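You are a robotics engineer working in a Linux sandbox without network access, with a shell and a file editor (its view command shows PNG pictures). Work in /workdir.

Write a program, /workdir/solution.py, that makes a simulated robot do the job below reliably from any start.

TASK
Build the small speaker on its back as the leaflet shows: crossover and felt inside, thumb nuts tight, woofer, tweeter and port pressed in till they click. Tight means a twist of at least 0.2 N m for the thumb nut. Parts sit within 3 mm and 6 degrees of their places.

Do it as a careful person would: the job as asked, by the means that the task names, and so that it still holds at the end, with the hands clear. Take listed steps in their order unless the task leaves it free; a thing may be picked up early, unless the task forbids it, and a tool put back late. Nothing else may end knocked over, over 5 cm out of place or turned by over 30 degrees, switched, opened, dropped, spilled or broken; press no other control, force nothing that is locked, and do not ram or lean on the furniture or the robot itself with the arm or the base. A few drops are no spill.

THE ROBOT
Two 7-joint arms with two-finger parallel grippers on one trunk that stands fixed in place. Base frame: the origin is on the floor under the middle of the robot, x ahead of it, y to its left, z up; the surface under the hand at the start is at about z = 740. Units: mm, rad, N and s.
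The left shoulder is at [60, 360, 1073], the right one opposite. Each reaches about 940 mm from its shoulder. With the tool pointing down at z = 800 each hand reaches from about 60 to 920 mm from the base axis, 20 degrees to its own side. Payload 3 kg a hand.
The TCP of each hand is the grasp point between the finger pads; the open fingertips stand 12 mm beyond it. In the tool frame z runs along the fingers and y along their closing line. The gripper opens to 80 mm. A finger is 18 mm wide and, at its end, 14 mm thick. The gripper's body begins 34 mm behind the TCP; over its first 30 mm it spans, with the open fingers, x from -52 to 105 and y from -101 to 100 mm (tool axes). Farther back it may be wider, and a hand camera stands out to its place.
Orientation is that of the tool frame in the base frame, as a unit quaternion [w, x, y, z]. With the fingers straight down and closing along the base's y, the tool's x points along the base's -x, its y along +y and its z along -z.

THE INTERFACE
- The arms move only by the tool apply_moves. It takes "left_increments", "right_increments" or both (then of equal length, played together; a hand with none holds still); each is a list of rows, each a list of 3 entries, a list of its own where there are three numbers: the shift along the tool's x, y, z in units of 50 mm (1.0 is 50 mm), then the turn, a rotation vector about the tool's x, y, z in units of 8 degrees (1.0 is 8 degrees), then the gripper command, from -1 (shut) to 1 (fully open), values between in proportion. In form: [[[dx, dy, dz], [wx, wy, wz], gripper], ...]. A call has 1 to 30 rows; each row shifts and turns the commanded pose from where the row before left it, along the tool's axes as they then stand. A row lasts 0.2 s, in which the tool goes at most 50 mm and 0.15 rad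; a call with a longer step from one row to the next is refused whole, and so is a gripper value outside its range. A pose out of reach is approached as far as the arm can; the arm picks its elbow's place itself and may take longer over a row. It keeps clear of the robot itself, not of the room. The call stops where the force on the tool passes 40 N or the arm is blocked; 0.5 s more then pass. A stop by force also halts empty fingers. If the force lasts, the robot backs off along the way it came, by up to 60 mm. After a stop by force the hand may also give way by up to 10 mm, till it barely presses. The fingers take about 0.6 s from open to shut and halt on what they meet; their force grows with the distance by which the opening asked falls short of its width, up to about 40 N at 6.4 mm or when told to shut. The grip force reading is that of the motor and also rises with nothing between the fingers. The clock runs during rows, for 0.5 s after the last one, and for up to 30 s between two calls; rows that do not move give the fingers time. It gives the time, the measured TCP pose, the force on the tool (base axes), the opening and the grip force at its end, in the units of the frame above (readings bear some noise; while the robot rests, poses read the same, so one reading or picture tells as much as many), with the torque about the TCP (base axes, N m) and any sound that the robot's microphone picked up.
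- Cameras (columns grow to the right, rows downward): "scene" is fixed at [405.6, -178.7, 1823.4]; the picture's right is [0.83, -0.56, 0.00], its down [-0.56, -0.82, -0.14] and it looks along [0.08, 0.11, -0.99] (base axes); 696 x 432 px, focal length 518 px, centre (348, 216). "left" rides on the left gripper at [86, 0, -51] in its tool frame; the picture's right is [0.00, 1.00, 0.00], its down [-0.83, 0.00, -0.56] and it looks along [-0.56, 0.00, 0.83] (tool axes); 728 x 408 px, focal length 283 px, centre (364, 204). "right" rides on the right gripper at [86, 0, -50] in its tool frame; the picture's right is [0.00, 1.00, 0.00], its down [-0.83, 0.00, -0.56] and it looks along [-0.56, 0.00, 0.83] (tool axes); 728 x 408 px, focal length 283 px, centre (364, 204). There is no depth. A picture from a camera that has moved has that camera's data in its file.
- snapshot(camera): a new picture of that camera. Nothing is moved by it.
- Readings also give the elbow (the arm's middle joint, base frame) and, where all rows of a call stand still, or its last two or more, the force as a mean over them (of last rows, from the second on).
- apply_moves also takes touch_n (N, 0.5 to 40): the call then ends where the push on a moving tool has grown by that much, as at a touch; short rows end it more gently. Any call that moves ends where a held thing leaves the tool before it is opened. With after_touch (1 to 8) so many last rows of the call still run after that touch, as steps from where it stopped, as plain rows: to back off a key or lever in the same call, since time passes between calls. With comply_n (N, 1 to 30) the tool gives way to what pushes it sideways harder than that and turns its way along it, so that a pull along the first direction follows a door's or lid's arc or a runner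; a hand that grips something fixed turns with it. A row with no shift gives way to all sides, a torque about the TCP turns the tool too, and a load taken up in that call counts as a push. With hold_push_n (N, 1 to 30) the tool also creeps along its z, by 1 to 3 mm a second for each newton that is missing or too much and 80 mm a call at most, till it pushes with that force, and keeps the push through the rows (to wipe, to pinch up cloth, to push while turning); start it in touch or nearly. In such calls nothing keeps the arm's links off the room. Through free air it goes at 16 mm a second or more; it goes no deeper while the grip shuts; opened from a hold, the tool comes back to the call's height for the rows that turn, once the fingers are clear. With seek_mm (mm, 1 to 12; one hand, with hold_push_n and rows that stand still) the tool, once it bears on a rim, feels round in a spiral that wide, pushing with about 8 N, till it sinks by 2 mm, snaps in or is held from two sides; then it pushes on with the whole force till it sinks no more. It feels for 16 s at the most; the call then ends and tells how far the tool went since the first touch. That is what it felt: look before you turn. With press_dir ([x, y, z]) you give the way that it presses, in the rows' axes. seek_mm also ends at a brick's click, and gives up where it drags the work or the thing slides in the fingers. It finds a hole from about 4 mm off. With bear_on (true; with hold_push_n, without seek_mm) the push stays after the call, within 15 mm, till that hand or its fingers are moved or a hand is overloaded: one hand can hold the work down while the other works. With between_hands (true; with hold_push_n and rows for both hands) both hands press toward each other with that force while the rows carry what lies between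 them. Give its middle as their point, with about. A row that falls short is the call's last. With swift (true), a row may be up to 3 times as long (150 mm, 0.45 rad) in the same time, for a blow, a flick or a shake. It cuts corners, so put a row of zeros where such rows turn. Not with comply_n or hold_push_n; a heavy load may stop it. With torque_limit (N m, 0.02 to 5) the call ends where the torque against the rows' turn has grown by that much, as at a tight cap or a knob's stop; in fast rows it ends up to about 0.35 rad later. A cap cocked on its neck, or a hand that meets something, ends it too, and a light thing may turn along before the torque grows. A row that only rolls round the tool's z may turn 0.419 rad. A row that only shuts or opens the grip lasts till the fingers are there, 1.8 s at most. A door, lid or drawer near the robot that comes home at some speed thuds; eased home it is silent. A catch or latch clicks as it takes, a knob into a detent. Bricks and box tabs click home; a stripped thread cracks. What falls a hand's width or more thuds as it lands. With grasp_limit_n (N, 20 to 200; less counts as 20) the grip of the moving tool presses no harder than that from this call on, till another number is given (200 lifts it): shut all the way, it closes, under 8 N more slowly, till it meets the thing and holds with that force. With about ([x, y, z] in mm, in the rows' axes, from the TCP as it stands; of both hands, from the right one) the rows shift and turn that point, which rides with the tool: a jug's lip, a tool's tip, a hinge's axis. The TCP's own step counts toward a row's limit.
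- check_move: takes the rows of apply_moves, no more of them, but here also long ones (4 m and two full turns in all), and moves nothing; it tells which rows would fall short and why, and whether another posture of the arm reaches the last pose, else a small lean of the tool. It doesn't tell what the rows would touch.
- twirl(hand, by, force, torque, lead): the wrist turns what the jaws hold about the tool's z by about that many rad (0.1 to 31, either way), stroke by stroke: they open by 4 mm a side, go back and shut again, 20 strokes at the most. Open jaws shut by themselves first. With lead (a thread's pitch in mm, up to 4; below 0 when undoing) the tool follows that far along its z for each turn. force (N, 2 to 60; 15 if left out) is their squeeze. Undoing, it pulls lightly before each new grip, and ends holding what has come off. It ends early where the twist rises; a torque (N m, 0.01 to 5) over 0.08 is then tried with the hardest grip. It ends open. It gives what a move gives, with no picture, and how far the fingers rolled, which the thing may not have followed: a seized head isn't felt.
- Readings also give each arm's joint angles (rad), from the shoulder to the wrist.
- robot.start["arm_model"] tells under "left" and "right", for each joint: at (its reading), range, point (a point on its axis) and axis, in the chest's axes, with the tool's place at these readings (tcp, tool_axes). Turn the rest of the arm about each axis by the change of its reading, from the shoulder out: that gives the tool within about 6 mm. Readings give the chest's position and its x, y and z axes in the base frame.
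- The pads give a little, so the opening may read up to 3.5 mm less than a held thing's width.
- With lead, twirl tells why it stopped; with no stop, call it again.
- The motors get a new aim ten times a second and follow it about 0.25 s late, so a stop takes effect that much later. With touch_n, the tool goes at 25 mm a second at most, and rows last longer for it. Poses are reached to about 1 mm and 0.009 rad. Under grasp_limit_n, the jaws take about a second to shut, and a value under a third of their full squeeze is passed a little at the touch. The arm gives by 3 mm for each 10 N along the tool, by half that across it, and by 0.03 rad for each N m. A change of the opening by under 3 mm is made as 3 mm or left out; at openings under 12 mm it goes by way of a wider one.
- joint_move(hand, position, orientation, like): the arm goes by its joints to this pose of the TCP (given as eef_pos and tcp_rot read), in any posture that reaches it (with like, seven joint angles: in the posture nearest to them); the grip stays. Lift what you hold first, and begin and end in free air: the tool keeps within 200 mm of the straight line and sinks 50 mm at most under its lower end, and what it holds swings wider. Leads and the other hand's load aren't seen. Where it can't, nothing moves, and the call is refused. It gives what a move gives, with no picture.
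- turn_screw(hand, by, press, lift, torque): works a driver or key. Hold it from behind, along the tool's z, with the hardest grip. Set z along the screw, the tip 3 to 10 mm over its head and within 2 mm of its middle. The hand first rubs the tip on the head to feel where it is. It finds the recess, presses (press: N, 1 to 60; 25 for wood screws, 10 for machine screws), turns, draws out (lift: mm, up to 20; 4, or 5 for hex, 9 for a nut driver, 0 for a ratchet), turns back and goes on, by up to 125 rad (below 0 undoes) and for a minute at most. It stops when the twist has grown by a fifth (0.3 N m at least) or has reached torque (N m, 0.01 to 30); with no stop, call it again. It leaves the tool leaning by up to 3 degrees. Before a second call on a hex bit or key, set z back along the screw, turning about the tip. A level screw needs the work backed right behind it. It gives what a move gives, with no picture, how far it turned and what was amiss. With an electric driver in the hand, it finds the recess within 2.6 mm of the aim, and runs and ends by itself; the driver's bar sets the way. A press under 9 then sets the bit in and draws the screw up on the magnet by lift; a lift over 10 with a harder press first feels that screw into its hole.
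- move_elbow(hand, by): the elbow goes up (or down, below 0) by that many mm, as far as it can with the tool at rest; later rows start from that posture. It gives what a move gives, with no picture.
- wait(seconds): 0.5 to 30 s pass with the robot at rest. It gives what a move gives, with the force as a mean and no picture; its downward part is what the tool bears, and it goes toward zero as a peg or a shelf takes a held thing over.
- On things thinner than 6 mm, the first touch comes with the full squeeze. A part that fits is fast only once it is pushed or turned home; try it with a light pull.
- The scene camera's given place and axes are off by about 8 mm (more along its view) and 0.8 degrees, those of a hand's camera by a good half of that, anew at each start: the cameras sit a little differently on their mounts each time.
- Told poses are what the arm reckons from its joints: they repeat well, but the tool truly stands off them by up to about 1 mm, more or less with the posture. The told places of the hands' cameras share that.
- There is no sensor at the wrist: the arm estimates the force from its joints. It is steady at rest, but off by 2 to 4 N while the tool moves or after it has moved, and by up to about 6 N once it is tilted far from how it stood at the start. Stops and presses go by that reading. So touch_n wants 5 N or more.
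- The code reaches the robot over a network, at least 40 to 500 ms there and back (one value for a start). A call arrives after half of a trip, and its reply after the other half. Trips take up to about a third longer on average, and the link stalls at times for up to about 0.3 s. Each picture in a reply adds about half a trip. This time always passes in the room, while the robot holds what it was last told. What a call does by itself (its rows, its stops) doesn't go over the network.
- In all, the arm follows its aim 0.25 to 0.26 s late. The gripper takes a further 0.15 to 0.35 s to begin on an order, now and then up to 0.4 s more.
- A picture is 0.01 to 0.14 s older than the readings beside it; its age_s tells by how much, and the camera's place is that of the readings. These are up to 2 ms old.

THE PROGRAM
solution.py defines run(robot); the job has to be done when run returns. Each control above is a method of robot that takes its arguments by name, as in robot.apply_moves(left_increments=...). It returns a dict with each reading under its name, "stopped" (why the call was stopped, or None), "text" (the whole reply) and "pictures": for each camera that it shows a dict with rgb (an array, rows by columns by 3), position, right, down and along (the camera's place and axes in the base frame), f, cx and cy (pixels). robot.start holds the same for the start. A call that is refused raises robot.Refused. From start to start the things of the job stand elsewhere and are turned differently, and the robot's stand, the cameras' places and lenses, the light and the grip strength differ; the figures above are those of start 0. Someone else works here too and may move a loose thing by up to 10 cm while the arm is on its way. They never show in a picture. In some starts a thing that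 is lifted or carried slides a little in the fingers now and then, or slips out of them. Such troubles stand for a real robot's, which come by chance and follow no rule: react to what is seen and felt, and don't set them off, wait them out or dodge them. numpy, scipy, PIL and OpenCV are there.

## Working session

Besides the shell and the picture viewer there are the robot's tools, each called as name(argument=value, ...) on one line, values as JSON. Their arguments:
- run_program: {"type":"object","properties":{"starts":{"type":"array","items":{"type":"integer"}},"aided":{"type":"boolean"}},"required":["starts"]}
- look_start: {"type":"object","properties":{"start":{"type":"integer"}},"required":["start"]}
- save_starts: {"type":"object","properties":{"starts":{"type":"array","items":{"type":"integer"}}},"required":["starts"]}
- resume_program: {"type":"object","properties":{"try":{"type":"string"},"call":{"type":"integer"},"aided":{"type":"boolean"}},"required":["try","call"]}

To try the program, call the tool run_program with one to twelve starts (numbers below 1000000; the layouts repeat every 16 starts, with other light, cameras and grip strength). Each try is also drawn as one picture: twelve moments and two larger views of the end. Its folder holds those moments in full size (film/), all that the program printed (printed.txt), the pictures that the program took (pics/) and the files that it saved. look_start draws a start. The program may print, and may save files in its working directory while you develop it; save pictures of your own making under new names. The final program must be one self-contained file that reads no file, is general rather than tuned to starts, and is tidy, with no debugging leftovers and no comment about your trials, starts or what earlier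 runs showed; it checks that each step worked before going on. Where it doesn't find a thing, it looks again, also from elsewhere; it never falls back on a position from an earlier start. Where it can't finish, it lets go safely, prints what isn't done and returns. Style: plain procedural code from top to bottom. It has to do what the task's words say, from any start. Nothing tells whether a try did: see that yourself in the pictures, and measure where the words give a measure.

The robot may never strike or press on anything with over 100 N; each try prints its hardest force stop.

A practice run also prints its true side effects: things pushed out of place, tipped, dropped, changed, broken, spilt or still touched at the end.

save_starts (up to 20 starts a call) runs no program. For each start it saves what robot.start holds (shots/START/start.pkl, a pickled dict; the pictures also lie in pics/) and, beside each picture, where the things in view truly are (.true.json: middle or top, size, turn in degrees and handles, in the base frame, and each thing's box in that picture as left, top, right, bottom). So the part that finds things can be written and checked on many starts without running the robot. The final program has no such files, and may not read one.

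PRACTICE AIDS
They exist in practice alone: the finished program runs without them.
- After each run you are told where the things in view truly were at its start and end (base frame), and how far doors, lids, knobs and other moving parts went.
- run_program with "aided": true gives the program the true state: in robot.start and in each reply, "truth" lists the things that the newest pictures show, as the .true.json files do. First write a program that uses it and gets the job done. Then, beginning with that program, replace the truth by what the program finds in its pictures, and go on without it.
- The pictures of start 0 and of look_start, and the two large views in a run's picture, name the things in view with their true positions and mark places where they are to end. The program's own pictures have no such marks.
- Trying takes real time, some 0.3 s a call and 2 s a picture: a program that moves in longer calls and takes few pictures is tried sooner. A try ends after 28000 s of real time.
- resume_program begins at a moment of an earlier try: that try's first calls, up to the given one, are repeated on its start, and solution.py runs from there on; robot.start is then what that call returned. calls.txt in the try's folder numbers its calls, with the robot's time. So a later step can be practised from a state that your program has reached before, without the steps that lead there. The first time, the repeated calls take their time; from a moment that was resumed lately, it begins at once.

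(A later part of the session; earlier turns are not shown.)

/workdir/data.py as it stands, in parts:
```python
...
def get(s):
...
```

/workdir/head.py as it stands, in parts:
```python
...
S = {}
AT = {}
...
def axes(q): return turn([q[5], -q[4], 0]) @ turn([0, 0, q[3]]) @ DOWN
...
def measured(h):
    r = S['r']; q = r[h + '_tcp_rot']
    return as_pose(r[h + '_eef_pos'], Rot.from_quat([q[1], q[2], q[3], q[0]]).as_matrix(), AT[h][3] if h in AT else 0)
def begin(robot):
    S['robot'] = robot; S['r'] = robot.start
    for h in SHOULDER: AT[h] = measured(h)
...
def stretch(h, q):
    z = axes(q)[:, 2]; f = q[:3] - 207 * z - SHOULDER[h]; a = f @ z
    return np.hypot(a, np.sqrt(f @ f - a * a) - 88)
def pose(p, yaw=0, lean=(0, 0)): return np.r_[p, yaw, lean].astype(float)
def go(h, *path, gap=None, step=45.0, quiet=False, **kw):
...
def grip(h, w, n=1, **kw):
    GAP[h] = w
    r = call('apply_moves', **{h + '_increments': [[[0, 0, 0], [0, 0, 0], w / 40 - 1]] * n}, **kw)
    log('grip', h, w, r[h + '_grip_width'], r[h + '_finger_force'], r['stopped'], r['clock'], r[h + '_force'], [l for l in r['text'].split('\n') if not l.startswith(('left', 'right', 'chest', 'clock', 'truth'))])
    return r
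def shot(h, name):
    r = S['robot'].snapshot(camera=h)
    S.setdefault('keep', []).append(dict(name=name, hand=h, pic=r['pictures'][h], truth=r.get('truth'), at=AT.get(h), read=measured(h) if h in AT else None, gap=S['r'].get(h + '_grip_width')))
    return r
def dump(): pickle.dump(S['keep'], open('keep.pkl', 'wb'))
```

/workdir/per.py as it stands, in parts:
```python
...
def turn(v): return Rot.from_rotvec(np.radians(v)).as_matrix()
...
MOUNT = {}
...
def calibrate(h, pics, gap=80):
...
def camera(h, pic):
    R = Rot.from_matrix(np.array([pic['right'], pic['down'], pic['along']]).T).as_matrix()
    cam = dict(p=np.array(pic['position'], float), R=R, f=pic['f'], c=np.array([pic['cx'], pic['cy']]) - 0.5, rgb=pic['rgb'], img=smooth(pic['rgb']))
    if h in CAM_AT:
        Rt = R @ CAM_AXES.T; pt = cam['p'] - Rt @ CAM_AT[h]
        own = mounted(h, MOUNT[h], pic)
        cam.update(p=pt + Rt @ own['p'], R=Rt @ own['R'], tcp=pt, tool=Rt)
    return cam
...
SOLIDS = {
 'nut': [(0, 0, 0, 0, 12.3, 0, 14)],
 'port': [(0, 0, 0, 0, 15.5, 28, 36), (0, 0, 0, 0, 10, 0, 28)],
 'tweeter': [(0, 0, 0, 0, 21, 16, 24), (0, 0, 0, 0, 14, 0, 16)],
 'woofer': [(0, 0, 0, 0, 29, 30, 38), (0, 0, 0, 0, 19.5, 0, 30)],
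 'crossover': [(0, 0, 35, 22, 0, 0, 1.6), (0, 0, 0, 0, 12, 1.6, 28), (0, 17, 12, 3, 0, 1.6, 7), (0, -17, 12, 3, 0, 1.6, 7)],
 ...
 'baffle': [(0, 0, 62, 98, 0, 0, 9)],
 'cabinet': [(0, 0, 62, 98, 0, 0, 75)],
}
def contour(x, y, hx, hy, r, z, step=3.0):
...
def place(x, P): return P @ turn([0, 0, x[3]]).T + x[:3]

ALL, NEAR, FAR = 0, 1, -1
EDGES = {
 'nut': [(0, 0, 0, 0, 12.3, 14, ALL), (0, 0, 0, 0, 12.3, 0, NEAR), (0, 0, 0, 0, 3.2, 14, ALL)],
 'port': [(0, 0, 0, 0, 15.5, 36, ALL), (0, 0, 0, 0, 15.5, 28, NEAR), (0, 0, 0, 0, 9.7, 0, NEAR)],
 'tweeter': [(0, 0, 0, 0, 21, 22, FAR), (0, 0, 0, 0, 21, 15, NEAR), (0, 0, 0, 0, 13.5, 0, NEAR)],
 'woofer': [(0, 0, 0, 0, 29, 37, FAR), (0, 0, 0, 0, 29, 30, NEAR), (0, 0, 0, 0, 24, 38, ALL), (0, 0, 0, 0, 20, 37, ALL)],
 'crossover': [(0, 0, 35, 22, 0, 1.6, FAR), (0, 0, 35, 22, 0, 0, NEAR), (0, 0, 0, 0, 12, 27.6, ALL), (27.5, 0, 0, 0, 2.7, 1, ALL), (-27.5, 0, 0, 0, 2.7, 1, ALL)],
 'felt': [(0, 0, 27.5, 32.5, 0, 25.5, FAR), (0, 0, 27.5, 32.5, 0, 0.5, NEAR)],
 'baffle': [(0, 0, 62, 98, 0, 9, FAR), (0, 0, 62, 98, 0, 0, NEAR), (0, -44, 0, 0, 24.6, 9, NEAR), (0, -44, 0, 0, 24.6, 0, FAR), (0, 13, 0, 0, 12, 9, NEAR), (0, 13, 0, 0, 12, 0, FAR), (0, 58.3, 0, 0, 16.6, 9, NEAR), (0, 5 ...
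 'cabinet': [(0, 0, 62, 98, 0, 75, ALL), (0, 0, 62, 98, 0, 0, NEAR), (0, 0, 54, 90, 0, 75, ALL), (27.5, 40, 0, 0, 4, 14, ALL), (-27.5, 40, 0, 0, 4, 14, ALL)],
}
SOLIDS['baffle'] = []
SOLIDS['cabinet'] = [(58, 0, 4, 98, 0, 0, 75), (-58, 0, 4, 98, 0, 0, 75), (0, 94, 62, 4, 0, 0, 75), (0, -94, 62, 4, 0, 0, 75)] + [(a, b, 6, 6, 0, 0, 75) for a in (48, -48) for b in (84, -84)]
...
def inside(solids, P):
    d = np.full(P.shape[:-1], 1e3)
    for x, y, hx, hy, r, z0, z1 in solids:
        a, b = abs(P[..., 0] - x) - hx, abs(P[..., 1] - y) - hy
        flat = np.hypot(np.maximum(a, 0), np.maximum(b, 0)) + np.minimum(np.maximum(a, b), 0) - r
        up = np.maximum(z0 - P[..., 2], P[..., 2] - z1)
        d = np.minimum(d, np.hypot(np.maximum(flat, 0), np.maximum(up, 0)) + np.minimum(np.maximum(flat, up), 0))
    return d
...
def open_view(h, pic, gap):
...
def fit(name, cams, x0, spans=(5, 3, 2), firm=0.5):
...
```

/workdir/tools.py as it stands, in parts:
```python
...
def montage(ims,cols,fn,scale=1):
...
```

```bash
cd /workdir && cat data.py vis.py tools.py tmp/t4.py tmp/collect.py | head -400
```

```text
import glob,pickle,os,numpy as np,per
NAME={'speaker cabinet':'cabinet','crossover board':'crossover','felt block':'felt','baffle board':'baffle','woofer':'woofer','tweeter':'tweeter','port tube':'port','thumb nut':'nut'}
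def tpose(t):
    x=np.r_[t['centre'][:2],t['foot_top_z'][0],t['yaw']].astype(float)
    if t['name']=='speaker cabinet': x[:3]=per.place(x,np.array([0,-6.,0]))
    return x
def get(s):
    run=glob.glob(f'runs/00[789]_start{s}')[0]
    K=pickle.load(open(run+'/keep.pkl','rb'));TT=K[-1]['truth'];K=K[:-1]
    for h in ('left','right'):
        fn=f'tmp/cal{s}{h}.npy'
        if not os.path.exists(fn): np.save(fn,per.calibrate(h,[k['pic'] for k in K if k['hand']==h and k['name']=='survey'])[0])
        per.MOUNT[h]=np.load(fn)
    for k in K:
        k['cam']=per.camera(k['hand'],k['pic'])
        if k['hand']!='scene': k['cam']['open']=per.open_view(k['hand'],k['pic'],80)
    return K,[(NAME[t['name']],tpose(t)) for t in TT if t['name'] in NAME],TT
import json, numpy as np, cv2
from PIL import Image
from scipy.spatial.transform import Rotation as Rot
from scipy.ndimage import map_coordinates
from scipy.optimize import least_squares
np.set_printoptions(precision=2, suppress=True, linewidth=150)
def loadpic(fn):
    p=json.load(open(fn+'.json')); p['rgb']=np.array(Image.open(fn+'.png').convert('RGB')); return p
def mkcam(pic,m=np.zeros(6)):
    R=Rot.from_matrix(np.array([pic['right'],pic['down'],pic['along']],float).T).as_matrix()
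    return dict(p=np.array(pic['position'],float)+R@m[:3],R=R@Rot.from_rotvec(m[3:]).as_matrix(),f=pic['f'],c=np.array([pic['cx'],pic['cy']])-0.5,rgb=pic['rgb'])
def proj(c,P):
    q=(np.asarray(P,float)-c['p'])@c['R']
    return q[...,:2]/q[...,2:]*c['f']+c['c']
def rect(c,ctr,yaw,z,hx,hy,res):
    a=np.radians(yaw);ex=np.array([np.cos(a),np.sin(a),0]);ey=np.array([-np.sin(a),np.cos(a),0])
    u=np.arange(-hx,hx+1e-6,res);v=np.arange(hy,-hy-1e-6,-res)
    P=np.array([ctr[0],ctr[1],z])+u[None,:,None]*ex+v[:,None,None]*ey
    uv=proj(c,P).astype(np.float32)
    return cv2.remap(c['rgb'],uv[...,0],uv[...,1],cv2.INTER_CUBIC)
def grid(im,hx,hy,res,step=10):
    im=im.copy()
    for x in np.arange(-(hx//step)*step,hx,step):
        for y in np.arange(-(hy//step)*step,hy,step):
            cv2.circle(im,(int(round((x+hx)/res)),int(round((hy-y)/res))),1 if (x%50 or y%50) else 3,(0,255,255),-1)
    return im
def feat(c):
    if 'F' not in c:
        c['F']=cv2.GaussianBlur(c['rgb'].astype(np.float32),(0,0),0.8)
    return c['F']
def finger_mask(uv):
    u=abs(uv[...,0]-364);v=uv[...,1]
    return (v>290)&(u>105)&(u<200+(v-290)*1.0)
def search(c,P,T,span):
    uv=proj(c,P);t=proj(c,P+T*0.1)-uv;t/=np.linalg.norm(t,axis=1,keepdims=True)+1e-12
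    n=np.c_[-t[:,1],t[:,0]]
    s=np.arange(-span-1,span+1.01,.25)
    pr=0
    for k in (-1,0,1):
        Q=(uv[:,None]+n[:,None]*s[None,:,None]+t[:,None]*k).astype(np.float32)
        pr=pr+cv2.remap(feat(c),Q[...,0],Q[...,1],cv2.INTER_CUBIC,borderMode=cv2.BORDER_REPLICATE)/3
    g=np.linalg.norm(pr[:,4:]-pr[:,:-4],axis=2);ss=s[2:-2]
    i=g[:,1:-1].argmax(1)+1;r=np.arange(len(P))
    a,b,d=g[r,i-1],g[r,i],g[r,i+1]
    off=ss[i]+.25*np.clip(.5*(a-d)/np.minimum(a-2*b+d,-1e-6),-1,1)
    H,W=c['rgb'].shape[:2]
    ok=(b>=a)&(b>=d)&(b>4)&(uv[:,0]>4)&(uv[:,0]<W-5)&(uv[:,1]>4)&(uv[:,1]<H-5)&~finger_mask(uv)
    return uv+n*off[:,None],n,np.where(ok,np.minimum(b/15,1),0)
def frame(x,y,yaw,z=0):
    return np.array([x,y,z]),Rot.from_euler('z',yaw,degrees=True).as_matrix()
def circ(x,y,r,n):
    a=np.arange(n)*2*np.pi/n;N=np.c_[np.cos(a),np.sin(a),0*a]
    return N*r+[x,y,0],N
def box(hx,hy,step=4,m=2):
    P=[];N=[]
    for s in (1,-1):
        for t in np.linspace(-hy+m,hy-m,step): P.append([s*hx,t,0]);N.append([s,0,0])
        for t in np.linspace(-hx+m,hx-m,step): P.append([t,s*hy,0]);N.append([0,s,0])
    return np.array(P,float),np.array(N,float)
def tang(N): return np.c_[-N[:,1],N[:,0],0*N[:,0]]
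def draw(c,P,sc=2,W=None):
    im=cv2.resize(c['rgb'],None,fx=sc,fy=sc,interpolation=cv2.INTER_CUBIC)
    for k,q in enumerate(proj(c,P)):
        if abs(q).max()<2000: cv2.circle(im,(int(round(((q[0]+.5)*sc-.5)*16)),int(round(((q[1]+.5)*sc-.5)*16))),14,(0,255,255) if W is None or W[k]>0 else (255,0,255),-1,cv2.LINE_AA,4)
    return im
import pickle, json, numpy as np, cv2
from PIL import Image
def load(s): return pickle.load(open(f'shots/{s}/start.pkl','rb'))
def truth(s):
    out=[]
    for c in ('scene','left','right'):
        for t in json.load(open(f'shots/{s}/pics/000_{c}.true.json'))['things']:
            if not any(t['name']==o['name'] and t['centre']==o['centre'] for o in out): out.append(t)
    return out
def montage(ims,cols,fn,scale=1):
    h=max(i.shape[0] for i in ims); w=max(i.shape[1] for i in ims)
    rows=(len(ims)+cols-1)//cols
    M=np.zeros((rows*h,cols*w,3),np.uint8)
    for k,i in enumerate(ims):
        if i.ndim==2: i=np.dstack([i]*3)
        M[k//cols*h:k//cols*h+i.shape[0],k%cols*w:k%cols*w+i.shape[1]]=i
    if scale!=1: M=cv2.resize(M,None,fx=scale,fy=scale,interpolation=cv2.INTER_CUBIC if scale>1 else cv2.INTER_AREA)
    Image.fromarray(M).save(fn)
import sys; sys.path.insert(0,'.')
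from vis import *; from tools import *; import per,data
R={};E={}
for s in range(16,32):
    K,T,_=data.get(s)
    for name,x0 in T:
        cams=[k['cam'] for k in K if k['name'] not in('survey','scene') and data.NAME.get(k['name'],k['name'])==name and np.linalg.norm(k['at'][:2]-x0[:2])<(120 if name!='nut' else 40)]
        if not cams: continue
        x,seen=per.fit(name,cams,x0)
        R.setdefault(name,[]).append(x-x0)
        for c,P,uv,n,w,KK in seen:
            Rz=per.turn([0,0,x[3]]);PP,TT,_=per.outline(name,(c['p']-x[:3])@Rz)
            W=per.place(x,P);u0=per.project(c,W)
            N=np.zeros_like(P)
            for k,e in enumerate(per.EDGES[name]):
                Pk,Nk=per.contour(*e[:6]);i=KK==k
                N[i]=Nk[np.linalg.norm(P[i][:,None]-Pk,axis=2).argmin(1)] if i.any() else 0
            J=np.c_[[((per.project(c,W+d*.1)-u0)*n).sum(1)*10 for d in (N@Rz.T,np.array([0,0,1.]),Rz[:,0],Rz[:,1])]].T
            E.setdefault(name,[]).append(np.c_[KK,w,((uv-u0)*n).sum(1),J])
for name in R:
    print(name,len(R[name]),'mean',np.mean(R[name],0),'sd',np.std(R[name],0),'max',np.abs(R[name]).max(0))
    A=np.vstack(E[name])
    for k,e in enumerate(per.EDGES[name]):
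        B=A[A[:,0]==k];nj=2 if e[0]==e[1]==0 else 4
        r=least_squares(lambda d:np.r_[(B[:,3:3+nj]@d-B[:,2])*B[:,1],d*.5],np.zeros(nj),loss='cauchy',f_scale=.5)
        print('    ',e,'w %.2f'%B[:,1].mean(),'dr,dz,dx,dy',r.x,'inl %.2f'%np.mean(abs(B[:,3:3+nj]@r.x-B[:,2])[B[:,1]>0]<.7))
def run(robot):
    begin(robot)
    T = []
    def see(h, name):
        for t in shot(h, name)['truth']:
            if not any(o['name'] == t['name'] and np.linalg.norm(np.array(o['centre']) - t['centre']) < 3 for o in T): T.append(t)
    go('right', pose([440, -330, 1060]))
    for p in ([430, 130, 1040], [720, 130, 1040]):
        go('left', pose(p)); see('left', 'survey')
    go('left', pose([400, 400, 1080]))
    see('scene', 'scene')
    for p in ([440, -320, 1040], [430, -60, 1040], [720, -60, 1040], [720, -320, 1040]):
        go('right', pose(p)); see('right', 'survey')
    get = lambda n: [t for t in T if t['name'] == n]
    def inreach(h, q):
        q = q.copy()
        while stretch(h, q) > 700: q[:2] += (SHOULDER[h][:2] - q[:2]) / np.linalg.norm(SHOULDER[h][:2] - q[:2]) * 3
        return q
    b = np.array(get('baffle board')[0]['centre']); c = np.array(get('speaker cabinet')[0]['centre'])
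    lx = get('leaflet')[0]['centre'][0] - 97
    for yaw in (90, 0, -90):
        go('right', pose([min(b[0], lx - 70), max(b[1], -370), 890], yaw), quiet=True); see('right', 'baffle')
    for dx, yaw in ((-20, 0), (30, 0), (-60, 0)):
        go('right', inreach('right', pose([c[0] + dx, c[1], 935], yaw)), quiet=True); see('right', 'cabinet')
    parts = [t for t in T if t['name'] in ('crossover board', 'felt block', 'woofer', 'tweeter', 'port tube', 'thumb nut')]
    for h in ('right', 'left'):
        for t in parts:
            p = np.array(t['centre'])
            if (p[1] < 40) != (h == 'right'): continue
            for dx in ((40, -25) if t['name'] != 'thumb nut' else (10,)):
                go(h, inreach(h, pose([min(p[0] + dx, lx - 10), max(p[1], -400), 875])), quiet=True); see(h, t['name'])
        go(h, pose([450, -330 if h == 'right' else 330, 1060]))
    S['keep'].append(dict(name='all', truth=T))
    dump()
```

```bash
cd /workdir && ls start0/pics runs | head -60; cat start0/pics/000_scene.true.json 2>/dev/null | head -50; cat shots/0/pics/000_scene.true.json | head -c 5000
```

```text
runs:
002_start1
003_start0
004_start0
005_start0
006_start0
007_start16
007_start17
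008_start18
008_start19
008_start20
008_start21
008_start22
008_start23
008_start24
009_start25
009_start26
009_start27
009_start28
009_start29
009_start30
009_start31

start0/pics:
000_left.json
000_left.png
000_right.json
000_right.png
000_scene.json
000_scene.png
{"time_s": 0.0, "things": [{"name": "speaker cabinet", "centre": [621.0, -91.0, 789.0], "size": [124.0, 208.0, 99.0], "yaw": -89.0, "tilt": 0, "foot_top_z": [740.0, 839.0], "box": [335, 132, 452, 242]}, {"name": "crossover board", "centre": [608.0, 63.0, 754.0], "size": [70.0, 44.0, 28.0], "yaw": 95.0, "tilt": 0, "foot_top_z": [740.0, 768.0], "box": [327, 117, 363, 153]}, {"name": "felt block", "centre": [777.0, 34.0, 753.0], "size": [56.0, 66.0, 26.0], "yaw": -25.0, "tilt": 0, "foot_top_z": [740.0, 766.0], "box": [402, 83, 434, 119]}, {"name": "baffle board", "centre": [713.0, -259.0, 766.0], "size": [124.0, 196.0, 9.0], "yaw": -102.0, "tilt": 0, "foot_top_z": [762.0, 771.0], "box": [422, 184, 533, 276]}, {"name": "woofer", "centre": [779.0, -108.0, 759.0], "size": [58.0, 58.0, 38.0], "yaw": -8.0, "tilt": 0, "foot_top_z": [740.0, 778.0], "box": [446, 138, 475, 166]}, {"name": "tweeter", "centre": [688.0, 144.0, 752.0], "size": [42.0, 42.0, 24.0], "yaw": -95.0, "tilt": 0, "foot_top_z": [740.0, 764.0], "box": [345, 72, 365, 92]}, {"name": "port tube", "centre": [375.0, 70.0, 758.0], "size": [31.0, 31.0, 36.0], "yaw": 104.0, "tilt": 0, "foot_top_z": [740.0, 776.0], "box": [242, 183, 258, 198]}, {"name": "thumb nut", "centre": [699.0, 58.0, 747.0], "size": [25.0, 25.0, 14.0], "yaw": 177.0, "tilt": 0, "foot_top_z": [740.0, 754.0], "box": [376, 106, 388, 119]}, {"name": "thumb nut", "centre": [491.0, -257.0, 747.0], "size": [25.0, 25.0, 14.0], "yaw": -178.0, "tilt": 0, "foot_top_z": [740.0, 754.0], "box": [381, 285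, 394, 293]}, {"name": "thumb nut", "centre": [478.0, -179.0, 747.0], "size": [25.0, 25.0, 14.0], "yaw": -108.0, "tilt": 0, "foot_top_z": [740.0, 754.0], "box": [355, 257, 367, 269]}, {"name": "thumb nut", "centre": [566.0, -258.0, 747.0], "size": [25.0, 25.0, 14.0], "yaw": 108.0, "tilt": 0, "foot_top_z": [740.0, 754.0], "box": [411, 264, 424, 275]}, {"name": "metal valve", "centre": [703.0, 245.0, 779.0], "size": [32.0, 32.0, 66.0], "yaw": -90.0, "tilt": 0, "foot_top_z": [746.0, 812.0], "box": [326, 23, 341, 47]}, {"name": "transformer module", "centre": [765.0, 245.0, 780.0], "size": [35.0, 35.0, 68.0], "yaw": -90.0, "tilt": 0, "foot_top_z": [746.0, 814.0], "box": [349, 16, 357, 32]}, {"name": "short glass valve", "centre": [641.0, 305.0, 788.0], "size": [32.0, 32.0, 84.0], "yaw": -90.0, "tilt": 0, "foot_top_z": [746.0, 829.0], "box": [287, 36, 301, 41]}, {"name": "tall glass valve", "centre": [765.0, 305.0, 802.0], "size": [43.0, 43.0, 112.0], "yaw": -90.0, "tilt": 0, "foot_top_z": [746.0, 858.0], "box": [337, 2, 345, 11]}, {"name": "transformer module", "centre": [703.0, 305.0, 775.0], "size": [35.0, 35.0, 58.0], "yaw": -90.0, "tilt": 0, "foot_top_z": [746.0, 804.0]}]}
```

View /workdir/start0/pics/000_scene.png

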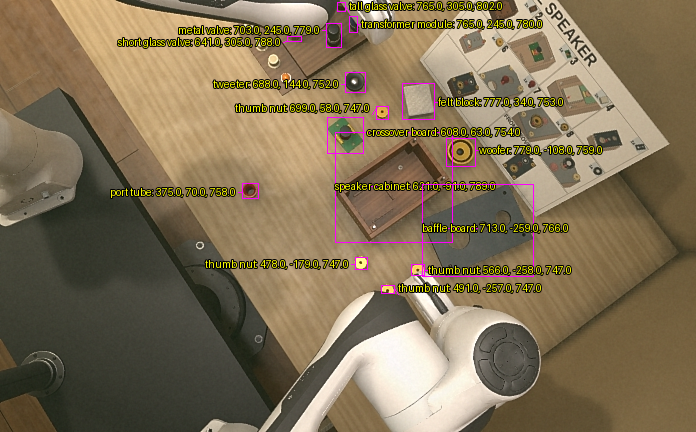

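```bash
cd /workdir && python - <<'E'
import re
s=open('per.py').read()
a=s.index("EDGES = {"); b=s.index("SOLIDS['baffle'] = []")
s=s[:a]+'''EDGES = {
 'nut': [(0, 0, 0, 0, 12.3, 14, ALL), (0, 0, 0, 0, 12.3, 1, NEAR), (0, 0, 0, 0, 3.2, 14, ALL)],
 'port': [(0, 0, 0, 0, 15.5, 36, ALL), (0, 0, 0, 0, 15.5, 27.5, NEAR), (0, 0, 0, 0, 9.7, 0, NEAR)],
 'tweeter': [(0, 0, 0, 0, 21, 22, FAR), (0, 0, 0, 0, 21, 15, NEAR), (0, 0, 0, 0, 15, 0, NEAR)],
 'woofer': [(0, 0, 0, 0, 28.6, 38, FAR), (0, 0, 0, 0, 29, 29.5, NEAR), (0, 0, 0, 0, 24.3, 38, ALL), (0, 0, 0, 0, 19.6, 37, ALL)],
 'crossover': [(0, 0, 35, 22, 0, 1.6, FAR), (0, 0, 35, 22, 0, 0.5, NEAR), (0, 0, 0, 0, 12.3, 27.4, ALL), (27, 0, 0, 0, 2.2, 1, ALL), (-27, 0, 0, 0, 2.2, 1, ALL)],
 'felt': [(0, 0, 27.5, 32.5, 0, 25.5, FAR), (0, 0, 27.5, 32.5, 0, 0.5, NEAR)],
 'baffle': [(0, 0, 62, 98, 0, 9, FAR), (0, 0, 62, 98, 0, 0, NEAR), (0, -44, 0, 0, 24.4, 9, NEAR), (0, -44, 0, 0, 24.4, 0, FAR), (0, 12.2, 0, 0, 11.6, 9, NEAR), (0, 12.2, 0, 0, 11.6, 0, FAR), (0, 58, 0, 0, 16.5, 9, NEAR), (0, 58, 0, 0, 16.5, 0, FAR)],
 'cabinet': [(0, 0, 62, 98, 0, 76, ALL), (0, 0, 62, 98, 0, 0, NEAR), (0, 0, 54, 90, 0, 76, ALL), (27, 40, 0, 0, 3.5, 15, ALL), (-27, 40, 0, 0, 3.5, 15, ALL)],
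}
'''+s[b:]
s=s.replace("0, 0, 75)","0, 0, 76)")
open('per.py','w').write(s)
E
export OMP_NUM_THREADS=1; time python tmp/t4.py; python - <<'E'
import sys; sys.path.insert(0,'/workdir')
import data,cv2,numpy as np
from tools import montage
K,T,_=data.get(16)
ims=[k['pic']['rgb'] for k in K if k['name']=='cabinet']
montage([ims[0][20:330,200:530],ims[1][20:330,200:530]],2,'tmp/a.png',2.2)
E
```

```text
cabinet 16 mean [ 0.97  0.37  0.59 -0.13] sd [0.58 0.68 0.49 0.39] max [1.77 1.73 1.59 0.81]
     (0, 0, 62, 98, 0, 76, 0) w 0.77 dr,dz,dx,dy [0.1  0.28] inl 0.84
     (0, 0, 62, 98, 0, 0, 1) w 0.86 dr,dz,dx,dy [0.35 1.89] inl 0.86
     (0, 0, 54, 90, 0, 76, 0) w 0.75 dr,dz,dx,dy [-0.24 -0.3 ] inl 0.82
     (27, 40, 0, 0, 3.5, 15, 0) w 0.30 dr,dz,dx,dy [-1.2  -1.34 -0.    0.03] inl 0.53
     (-27, 40, 0, 0, 3.5, 15, 0) w 0.30 dr,dz,dx,dy [-1.2  -1.22 -0.    0.04] inl 0.61
crossover 16 mean [ 0.08  0.22  0.2  -0.11] sd [0.66 0.57 0.51 0.34] max [1.36 1.16 1.07 0.83]
     (0, 0, 35, 22, 0, 1.6, -1) w 0.96 dr,dz,dx,dy [-0.01 -0.04] inl 0.90
     (0, 0, 35, 22, 0, 0.5, 1) w 0.97 dr,dz,dx,dy [0.1  0.26] inl 0.95
     (0, 0, 0, 0, 12.3, 27.4, 0) w 0.87 dr,dz,dx,dy [0.11 0.04] inl 0.73
     (27, 0, 0, 0, 2.2, 1, 0) w 0.93 dr,dz,dx,dy [ 0.   -0.07 -0.02 -0.01] inl 0.90
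     (-27, 0, 0, 0, 2.2, 1, 0) w 0.94 dr,dz,dx,dy [-0.03 -0.05  0.14 -0.  ] inl 0.93
felt 16 mean [ 1.5   0.34 -2.65  0.03] sd [1.35 0.65 1.44 0.31] max [4.89 2.29 6.41 0.74]
     (0, 0, 27.5, 32.5, 0, 25.5, -1) w 0.88 dr,dz,dx,dy [ 0.21 -0.52] inl 0.79
     (0, 0, 27.5, 32.5, 0, 0.5, 1) w 0.62 dr,dz,dx,dy [-0.07  0.41] inl 0.67
baffle 16 mean [ 0.21  0.11 -0.06 -0.05] sd [0.42 0.49 0.55 0.33] max [0.87 1.1  1.18 0.59]
     (0, 0, 62, 98, 0, 9, -1) w 0.81 dr,dz,dx,dy [-0.15  0.1 ] inl 0.86
     (0, 0, 62, 98, 0, 0, 1) w 0.63 dr,dz,dx,dy [-0.09  0.57] inl 0.71
     (0, -44, 0, 0, 24.4, 9, 1) w 0.78 dr,dz,dx,dy [-0.04  0.06 -0.02 -0.07] inl 0.82
     (0, -44, 0, 0, 24.4, 0, -1) w 0.39 dr,dz,dx,dy [ 0.15  0.69 -0.36 -0.06] inl 0.68
     (0, 12.2, 0, 0, 11.6, 9, 1) w 0.93 dr,dz,dx,dy [-0.13  0.13 -0.07 -0.2 ] inl 0.93
     (0, 12.2, 0, 0, 11.6, 0, -1) w 0.40 dr,dz,dx,dy [-0.21  1.65 -0.29 -0.2 ] inl 0.65
     (0, 58, 0, 0, 16.5, 9, 1) w 0.69 dr,dz,dx,dy [ 0.03  0.27 -0.1  -0.12] inl 0.87
     (0, 58, 0, 0, 16.5, 0, -1) w 0.42 dr,dz,dx,dy [-0.01  1.05 -0.23 -0.07] inl 0.71
woofer 16 mean [-0.14  0.21 -0.4   1.4 ] sd [0.52 0.34 0.76 5.9 ] max [1.05 0.84 1.76 9.48]
     (0, 0, 0, 0, 28.6, 38, -1) w 0.96 dr,dz,dx,dy [-0.41  0.44] inl 0.83
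     (0, 0, 0, 0, 29, 29.5, 1) w 0.72 dr,dz,dx,dy [-0.26 -0.31] inl 0.90
     (0, 0, 0, 0, 24.3, 38, 0) w 1.00 dr,dz,dx,dy [0.08 0.49] inl 1.00
     (0, 0, 0, 0, 19.6, 37, 0) w 1.00 dr,dz,dx,dy [ 0.06 -0.49] inl 0.99
tweeter 16 mean [ 0.08  0.14  0.57 -1.04] sd [1.14 0.44 1.01 2.85] max [ 3.81  1.06  3.97 11.08]
     (0, 0, 0, 0, 21, 22, -1) w 0.90 dr,dz,dx,dy [ 0.1  -0.17] inl 0.97
     (0, 0, 0, 0, 21, 15, 1) w 0.71 dr,dz,dx,dy [-0.12 -0.59] inl 0.84
     (0, 0, 0, 0, 15, 0, 1) w 0.75 dr,dz,dx,dy [0.14 0.3 ] inl 0.84
port 16 mean [-0.15 -0.11  0.16  0.77] sd [0.54 0.47 0.69 4.85] max [ 0.96  1.15  1.41 11.05]
     (0, 0, 0, 0, 15.5, 36, 0) w 0.88 dr,dz,dx,dy [ 0.06 -0.12] inl 0.96
     (0, 0, 0, 0, 15.5, 27.5, 1) w 0.64 dr,dz,dx,dy [-0.24 -0.22] inl 0.84
     (0, 0, 0, 0, 9.7, 0, 1) w 0.80 dr,dz,dx,dy [-0.04 -0.04] inl 0.85
nut 61 mean [ 0.3   0.2  -0.15 -0.08] sd [0.63 0.55 0.21 4.18] max [1.52 1.6  1.07 8.43]
     (0, 0, 0, 0, 12.3, 14, 0) w 0.90 dr,dz,dx,dy [ 0.06 -0.13] inl 1.00
     (0, 0, 0, 0, 12.3, 1, 1) w 0.64 dr,dz,dx,dy [-0.46  1.16] inl 0.84
     (0, 0, 0, 0, 3.2, 14, 0) w 1.00 dr,dz,dx,dy [-0.12  0.01] inl 1.00
real	0m16.768s
user	0m14.696s
sys	0m1.968s
```

View /workdir/tmp/a.png

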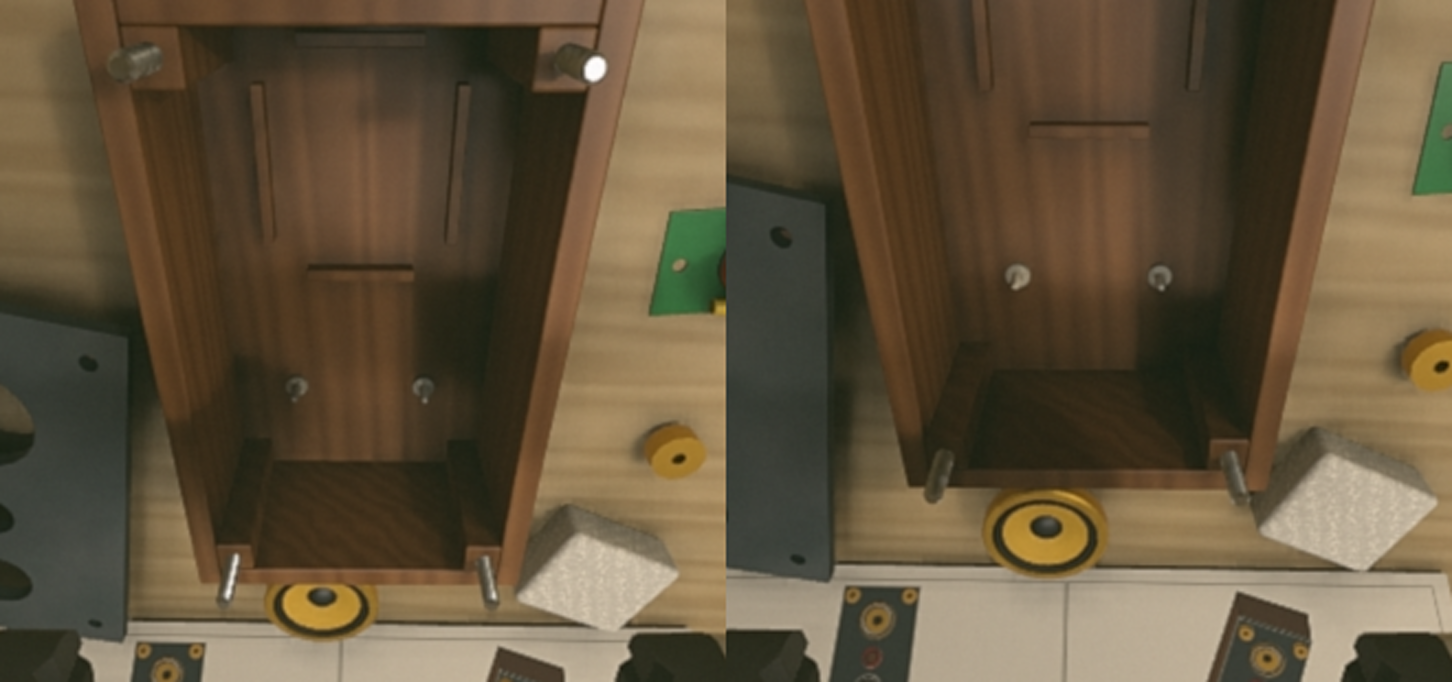

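```bash
cd /workdir && cat > build.sh <<'E'
#!/bin/bash
cat head.py per.py aid.py $1 > solution.py
E
chmod +x build.sh && cat > aid.py <<'E'
NAME={'speaker cabinet':'cabinet','crossover board':'crossover','felt block':'felt','baffle board':'baffle','woofer':'woofer','tweeter':'tweeter','port tube':'port','thumb nut':'nut'}
np.set_printoptions(precision=2, suppress=True, linewidth=170)
TRUE = []
def tpose(t):
    x=np.r_[t['centre'][:2],t['foot_top_z'][0],t['yaw']].astype(float)
    if t['name']=='speaker cabinet': x[:3]=place(x,np.array([0,-6.,0]))
    return x
def see(h, name='x'):
    r = shot(h, name)
    for t in r.get('truth') or []:
        if t['name'] in NAME:
            n, x = NAME[t['name']], tpose(t)
            TRUE[:] = [o for o in TRUE if not (o[0] == n and (n != 'nut' or np.linalg.norm(o[1][:2] - x[:2]) < 15))] + [(n, x, t['tilt'])]
    pic = r['pictures'][h]
    if h not in MOUNT: return pic
    cam = camera(h, pic); cam['open'] = open_view(h, pic, S['r'][h + '_grip_width'])
    S['keep'][-1]['mount'] = MOUNT[h]
    return cam
def true(n): return [o[1].copy() for o in TRUE if o[0] == n]
def tilt(n): return [o[2] for o in TRUE if o[0] == n]
def wrap(a, m=360): return (a + m / 2) % m - m / 2
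def extra(r): return [l for l in r['text'].split('\n') if not l.startswith(('left_', 'right_', 'chest', 'clock', 'truth'))]
def say(tag, h='right'):
    r = S['r']; print(tag, measured(h).round(1), 'F', r[h + '_force'], 'T', r[h + '_wrist_torque'], 'w', r[h + '_grip_width'], r[h + '_finger_force'], 't', r['clock'], r['stopped'], extra(r))
def begin_aided(robot):
    begin(robot)
    h = 'right'; pics = []
    for p in ([440, -320, 1040], [500, -30, 1040], [720, -60, 1040], [720, -320, 1040]):
        go(h, pose(p)); pics.append(see(h, 'survey'))
    print('mount', calibrate(h, pics))
E
cat > e1.py <<'E'
def run(robot):
    begin(robot)
    go('left', pose([400, 400, 1080]))
    begin_aided(robot)
    h = 'right'
    c0 = true('cabinet')[0]
    cams = []
    for dx in (-20, 40):
        go(h, pose([c0[0] + dx, c0[1], 935], c0[3] + 90)); cams.append(see(h, 'cabinet'))
    cab = fit('cabinet', cams, c0)[0]; print('cab', cab, c0)
    x0 = true('crossover')[0]; yaw = wrap(x0[3] + 90, 180)
    go(h, pose([x0[0] + 10, x0[1], 935], yaw), pose([x0[0] + 10, x0[1], 850], yaw))
    x = fit('crossover', [see(h, 'crossover')], x0)[0]; print('xo', x, x0)
    yaw = wrap(x[3] + 90, 180)
    go(h, pose([x[0], x[1], 800], yaw), gap=45)
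    go(h, pose([x[0], x[1], 769], yaw)); say('down')
    x1 = fit('crossover', [see(h, 'crossover')], x)[0]; print('xo near', x1)
    grip(h, 0); say('grip')
    go(h, pose([x[0], x[1], 890], yaw)); say('lift')
    cam = see(h, 'held')
    xh = fit('crossover', [cam], x + [0, 0, 890 - 769, 0], firm=0.1)[0]; print('held', xh, cam['tcp'], true('crossover'), tilt('crossover'))
    off = turn([0, 0, -yaw]) @ (xh[:3] - AT[h][:3]); dyaw = wrap(xh[3] - yaw + 90, 180); print('off', off, dyaw)
    tgt = place(cab, np.array([0, 40., 0])); yaw = wrap(cab[3] + 90 - dyaw, 180)
    p = tgt - turn([0, 0, yaw]) @ off
    go(h, pose([p[0], p[1], 890], yaw), pose([p[0], p[1], 815], yaw)); say('over')
    see(h, 'over')
    go(h, pose([p[0], p[1], 800], yaw)); see(h, 'over')
    go(h, pose([p[0], p[1], 776], yaw), touch_n=6, step=3); say('touch')
    see(h, 'in'); print(true('crossover'), tilt('crossover'))
    grip(h, 40); say('open'); see(h, 'in')
    go(h, pose([p[0], p[1], 900], yaw)); see(h, 'after'); print(true('crossover'), tilt('crossover'), true('cabinet'))
    # felt
    x0 = true('felt')[0]; yaw = wrap(x0[3] + 90, 180)
    print('stretch', stretch(h, pose([x0[0], x0[1], 770], yaw)))
    go(h, pose([x0[0] - 30, x0[1] - 15, 900], 0), gap=80)
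    x = fit('felt', [see(h, 'felt')], x0, firm=2)[0]; print('felt', x, x0)
    dump()
E
./build.sh e1.py
```

```text
(no output)
```

run_program(starts=[0], aided=true)

```text
start 0: the program ran to its end; ended at 36 s after 33 calls; force stops 1, the hardest at 40 N; side effects: none; picture: runs/010_start0/film.png
truly, at the start (base frame, mm): speaker cabinet middle [621.0, -91.0, 789.0], turned -89.0 degrees; crossover board middle [608.0, 63.0, 754.0], turned 95.0 degrees; felt block middle [777.0, 34.0, 753.0], turned -25.0 degrees; baffle board middle [713.0, -259.0, 766.0], turned -102.0 degrees; woofer middle [779.0, -108.0, 759.0], turned -8.0 degrees; tweeter middle [688.0, 144.0, 752.0], turned -95.0 degrees; port tube middle [375.0, 70.0, 758.0], turned 104.0 degrees; thumb nut middle [699.0, 58.0, 747.0], turned 177.0 degrees; thumb nut middle [491.0, -257.0, 747.0], turned -178.0 degrees; thumb nut middle [478.0, -179.0, 747.0], turned -108.0 degrees; thumb nut middle [566.0, -258.0, 747.0], turned 108.0 degrees; metal valve middle [703.0, 245.0, 779.0], turned -90.0 degrees; transformer module middle [765.0, 245.0, 780.0], turned -90.0 degrees; short glass valve middle [641.0, 305.0, 788.0], turned -90.0 degrees; tall glass valve middle [765.0, 305.0, 802.0], turned -90.0 degrees; transformer module middle [703.0, 305.0, 775.0], turned -90.0 degrees
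truly, at the end (base frame, mm): speaker cabinet middle [621.0, -91.0, 789.0], turned -89.0 degrees; crossover board middle [608.0, 63.0, 754.0], turned 95.0 degrees; felt block middle [777.0, 34.0, 753.0], turned -25.0 degrees; baffle board middle [713.0, -259.0, 766.0], turned -102.0 degrees; woofer middle [779.0, -108.0, 759.0], turned -8.0 degrees; tweeter middle [688.0, 144.0, 752.0], turned -95.0 degrees; port tube middle [375.0, 70.0, 758.0], turned 104.0 degrees; thumb nut middle [699.0, 58.0, 747.0], turned 177.0 degrees; thumb nut middle [566.0, -258.0, 747.0], turned 108.0 degrees; leaflet middle [934.0, -100.0, 873.0], turned -90.0 degrees; transformer module middle [765.0, 245.0, 780.0], turned -90.0 degrees; metal valve middle [703.0, 245.0, 779.0], turned -90.0 degrees; tall glass valve middle [765.0, 305.0, 802.0], turned -90.0 degrees; transformer module middle [703.0, 305.0, 775.0], turned -90.0 degrees; lamp lens middle [572.0, 234.0, 754.0], turned -90.0 degrees; baffle rest middle [692.0, -255.0, 751.0], turned -102.0 degrees
 1, the hardest at 40 N', 'stopped in row 1 (right hand): the force on the tool passed its limit at 40 N (the readings are from after the stop); the commanded pose is now the measured one']
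down [608.8  63.3 781.7   4.6  -0.1  -0.3] F [-1.4, 0.9, 1.0] T [-0.08, -0.16, 0.0] w 45.0 0.1 t 21.9 stopped in row 1 (right hand): the force on the tool passed its limit at 40 N (the readings are from after the stop); the commanded pose is now the measured one ["right joints allow a turn about the tool's z of: [1.92, -4.712]", 'stops so far: 1, the hardest at 40 N', 'stopped in row 1 (right hand): the force on the tool passed its limit at 40 N (the readings are from after the stop); the commanded pose is now the measured one']
xo near [607.17  63.08 739.27  94.68]
grip [608.7  63.4 781.8   4.7  -0.1  -0.2] F [-1.9, 1.1, -0.3] T [0.03, -0.2, 0.0] w 0.0 23.5 t 23.8 None ["right joints allow a turn about the tool's z of: [1.92, -4.712]", 'stops so far: 1, the hardest at 40 N']
lift [606.9  62.9 890.3   4.7  -0.2   0.1] F [0.4, 2.5, -1.9] T [-0.14, 0.08, 0.03] w 0.0 23.7 t 25.0 None ["right joints allow a turn about the tool's z of: [1.92, -4.712]", 'stops so far: 1, the hardest at 40 N']
held [604.81  63.53 862.1   95.52] [606.76  62.55 890.31] [array([608.,  63., 740.,  95.])] [0]
off [ -2.33   0.62 -27.9 ] 0.8994464372515267
over [657.3 -91.7 814.8  -0.2   0.    0.2] F [0.1, 1.4, -0.4] T [-0.03, 0.12, 0.03] w 0.0 23.5 t 27.1 None ["right joints allow a turn about the tool's z of: [2.094, -4.712]", 'stops so far: 1, the hardest at 40 N']
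touch [657.4 -91.1 782.9  -0.5   0.2  -0. ] F [-0.5, 0.6, 1.2] T [0.25, 0.09, 0.08] w 0.0 23.5 t 30.5 stopped in row 8 (right hand): the force on the tool changed by as much as was asked; the commanded pose now lies on the row's line, as far along as the tool got ["right joints allow a turn about the tool's z of: [2.094, -4.712]", 'stops so far: 1, the hardest at 40 N', "stopped in row 8 (right hand): the force on the tool changed by as much as was asked; the commanded pose now lies on the row's line, as far along as the tool got"]
[array([608.,  63., 740.,  95.])] [0]
open [657.4 -91.1 783.   -0.3   0.1  -0. ] F [-0.6, 0.7, 1.1] T [0.24, 0.07, 0.08] w 40.0 0.1 t 31.8 None ["right joints allow a turn about the tool's z of: [2.094, -4.712]", 'stops so far: 1, the hardest at 40 N']
[array([608.,  63., 740.,  95.])] [0] [array([615. , -91.1, 740. , -89. ])]
stretch 736.4070736703695
felt [787.11  36.61 723.59 -24.54] [777.  34. 740. -25.]
```

```bash
cd /workdir
cat > build.sh <<'E'
#!/bin/bash
cat head.py per.py plan.py aid.py $1 > solution.py
E
cat > plan.py <<'E'
def hand_solids(gap):
    fingers = [(0, s * (gap + t) / 2, 10, t / 2, 0, z, 300) for s in (1, -1) for t, z in ((14, -12), (20, 5), (26, 18))]
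    return fingers + [(0, 0, 18, 91, 12, 33, 300), (-40, 0, 13, 17, 0, 45, 300), (75, 0, 43, 17, 0, 46, 300), (0, 0, 0, 0, 55, 110, 300)]
def clearance(q, gap, cloud):
    return inside(hand_solids(gap), (cloud - q[:3]) @ axes(q) * [1, 1, -1]).min()
def points_of(name, x):
    solids = {'baffle': [(0, 0, 62, 98, 0, 0, 9)], 'cabinet': [(0, 0, 62, 98, 0, 0, 76)] + [(a, b, 0, 0, 3, 76, 99) for a in (47, -47) for b in (83, -83)]}.get(name, SOLIDS[name])
    return place(x, np.vstack([contour(*s[:5], z)[0] for s in solids for z in np.arange(s[6], s[5], -20)]))
E
cat >> aid.py <<'E'
def cloud_without(x0):
    P = np.vstack([points_of(n, x) for n, x, _ in TRUE if np.linalg.norm(x[:3] - x0[:3]) > 5])
    return P[np.linalg.norm(P[:, :2] - x0[:2], axis=1) < 200]
def pick(h, name, x0, height, gap, rel=None, shut=0, offset=0, **kw):
    cloud = cloud_without(x0)
    yaws = np.arange(-110, 91, 10) if rel is None else [y for y in wrap(x0[3] + np.array(rel)) if -125 < y < 100]
    score = [min(clearance(pose(x0[:3] + [0, 0, height], y), gap, cloud), 12) - abs(y) / 100 for y in yaws]
    yaw = yaws[int(np.argmax(score))]; print('pick', name, yaw, np.round(max(score), 1), 'stretch', round(stretch(h, pose(x0[:3] + [0, 0, height], yaw))))
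    go(h, pose([*AT[h][:2], max(AT[h][2], 900)], AT[h][3]), pose([x0[0], x0[1], 900], yaw), pose([x0[0], x0[1], 865], yaw), gap=gap)
    x = fit(name, [see(h, name)], x0, firm=3)[0]
    if rel is not None: yaw += x[3] - x0[3]
    else: x[3] = x0[3]
    p = np.array([x[0], x[1], x0[2] + height]) + turn([0, 0, yaw]) @ [offset, 0, 0]
    go(h, pose(p + [0, 0, 25], yaw))
    x1 = fit(name, [see(h, name)], x, firm=3)[0]; print('  seen', x - x0, x1 - x0)
    p[:2] += x1[:2] - x[:2]
    go(h, pose(p, yaw), step=12)
    grip(h, shut, **kw); say('  grip', h)
    go(h, pose([p[0], p[1], 900], yaw))
    cam = see(h, name + ' held')
    xh = fit(name, [cam], x1 + [0, 0, 900 - p[2], 0], firm=0.3)[0]
    off = turn([0, 0, -yaw]) @ (xh[:3] - AT[h][:3]); print('  held', off, wrap(xh[3] - yaw), 'w', S['r'][h + '_grip_width'], tilt(name))
    return off, wrap(xh[3] - yaw)
def look_cabinet(h):
    c0 = true('cabinet')[0]; cams = []
    for dx in (-20, 40):
        go(h, pose([c0[0] + dx, c0[1], 935], wrap(c0[3] + 90, 180))); cams.append(see(h, 'cabinet'))
    cab = fit('cabinet', cams, c0)[0]; print('cab', cab, c0)
    return cab
E
cat > e1.py <<'E'
def run(robot):
    begin(robot)
    go('left', pose([400, 400, 1080]))
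    begin_aided(robot)
    h = 'right'
    cab = look_cabinet(h)
    off, dyaw = pick(h, 'crossover', true('crossover')[0], 30, 45, (0, 90, 180, 270))
    tgt = place(cab, np.array([0, 40., 0])); yaw = wrap(cab[3] - dyaw + 45, 180) - 45
    if yaw > 45: yaw -= 180
    p = tgt - turn([0, 0, yaw]) @ off
    go(h, pose([p[0], p[1], 900], yaw), pose([p[0], p[1], 815], yaw)); say('over')
    see(h, 'over')
    go(h, pose([p[0], p[1], 803], yaw)); see(h, 'over')
    go(h, pose([p[0], p[1], 776], yaw), touch_n=6, step=3); say('touch')
    see(h, 'in'); print(true('crossover'), tilt('crossover'))
    grip(h, 40); say('open'); see(h, 'in')
    go(h, pose([p[0], p[1], 900], yaw)); see(h, 'after'); print(true('crossover'), tilt('crossover'), true('cabinet'))
    p = place(cab, np.array([0, -43., 0])); yaw = wrap(cab[3] + 90, 180)
    go(h, pose([p[0], p[1], 900], yaw), pose([p[0], p[1], 830], yaw), gap=50)
    go(h, pose([p[0], p[1], 776], yaw), touch_n=6, step=5); say('touch')
    go(h, AT[h] + [0, 0, 1.5, 0, 0, 0])
    grip(h, 70, grasp_limit_n=20); say('open')
    grip(h, 50)
    go(h, pose([p[0], p[1], 900], yaw)); see(h, 'after')
    dump()
E
./build.sh e1.py
```

```text
(no output)
```

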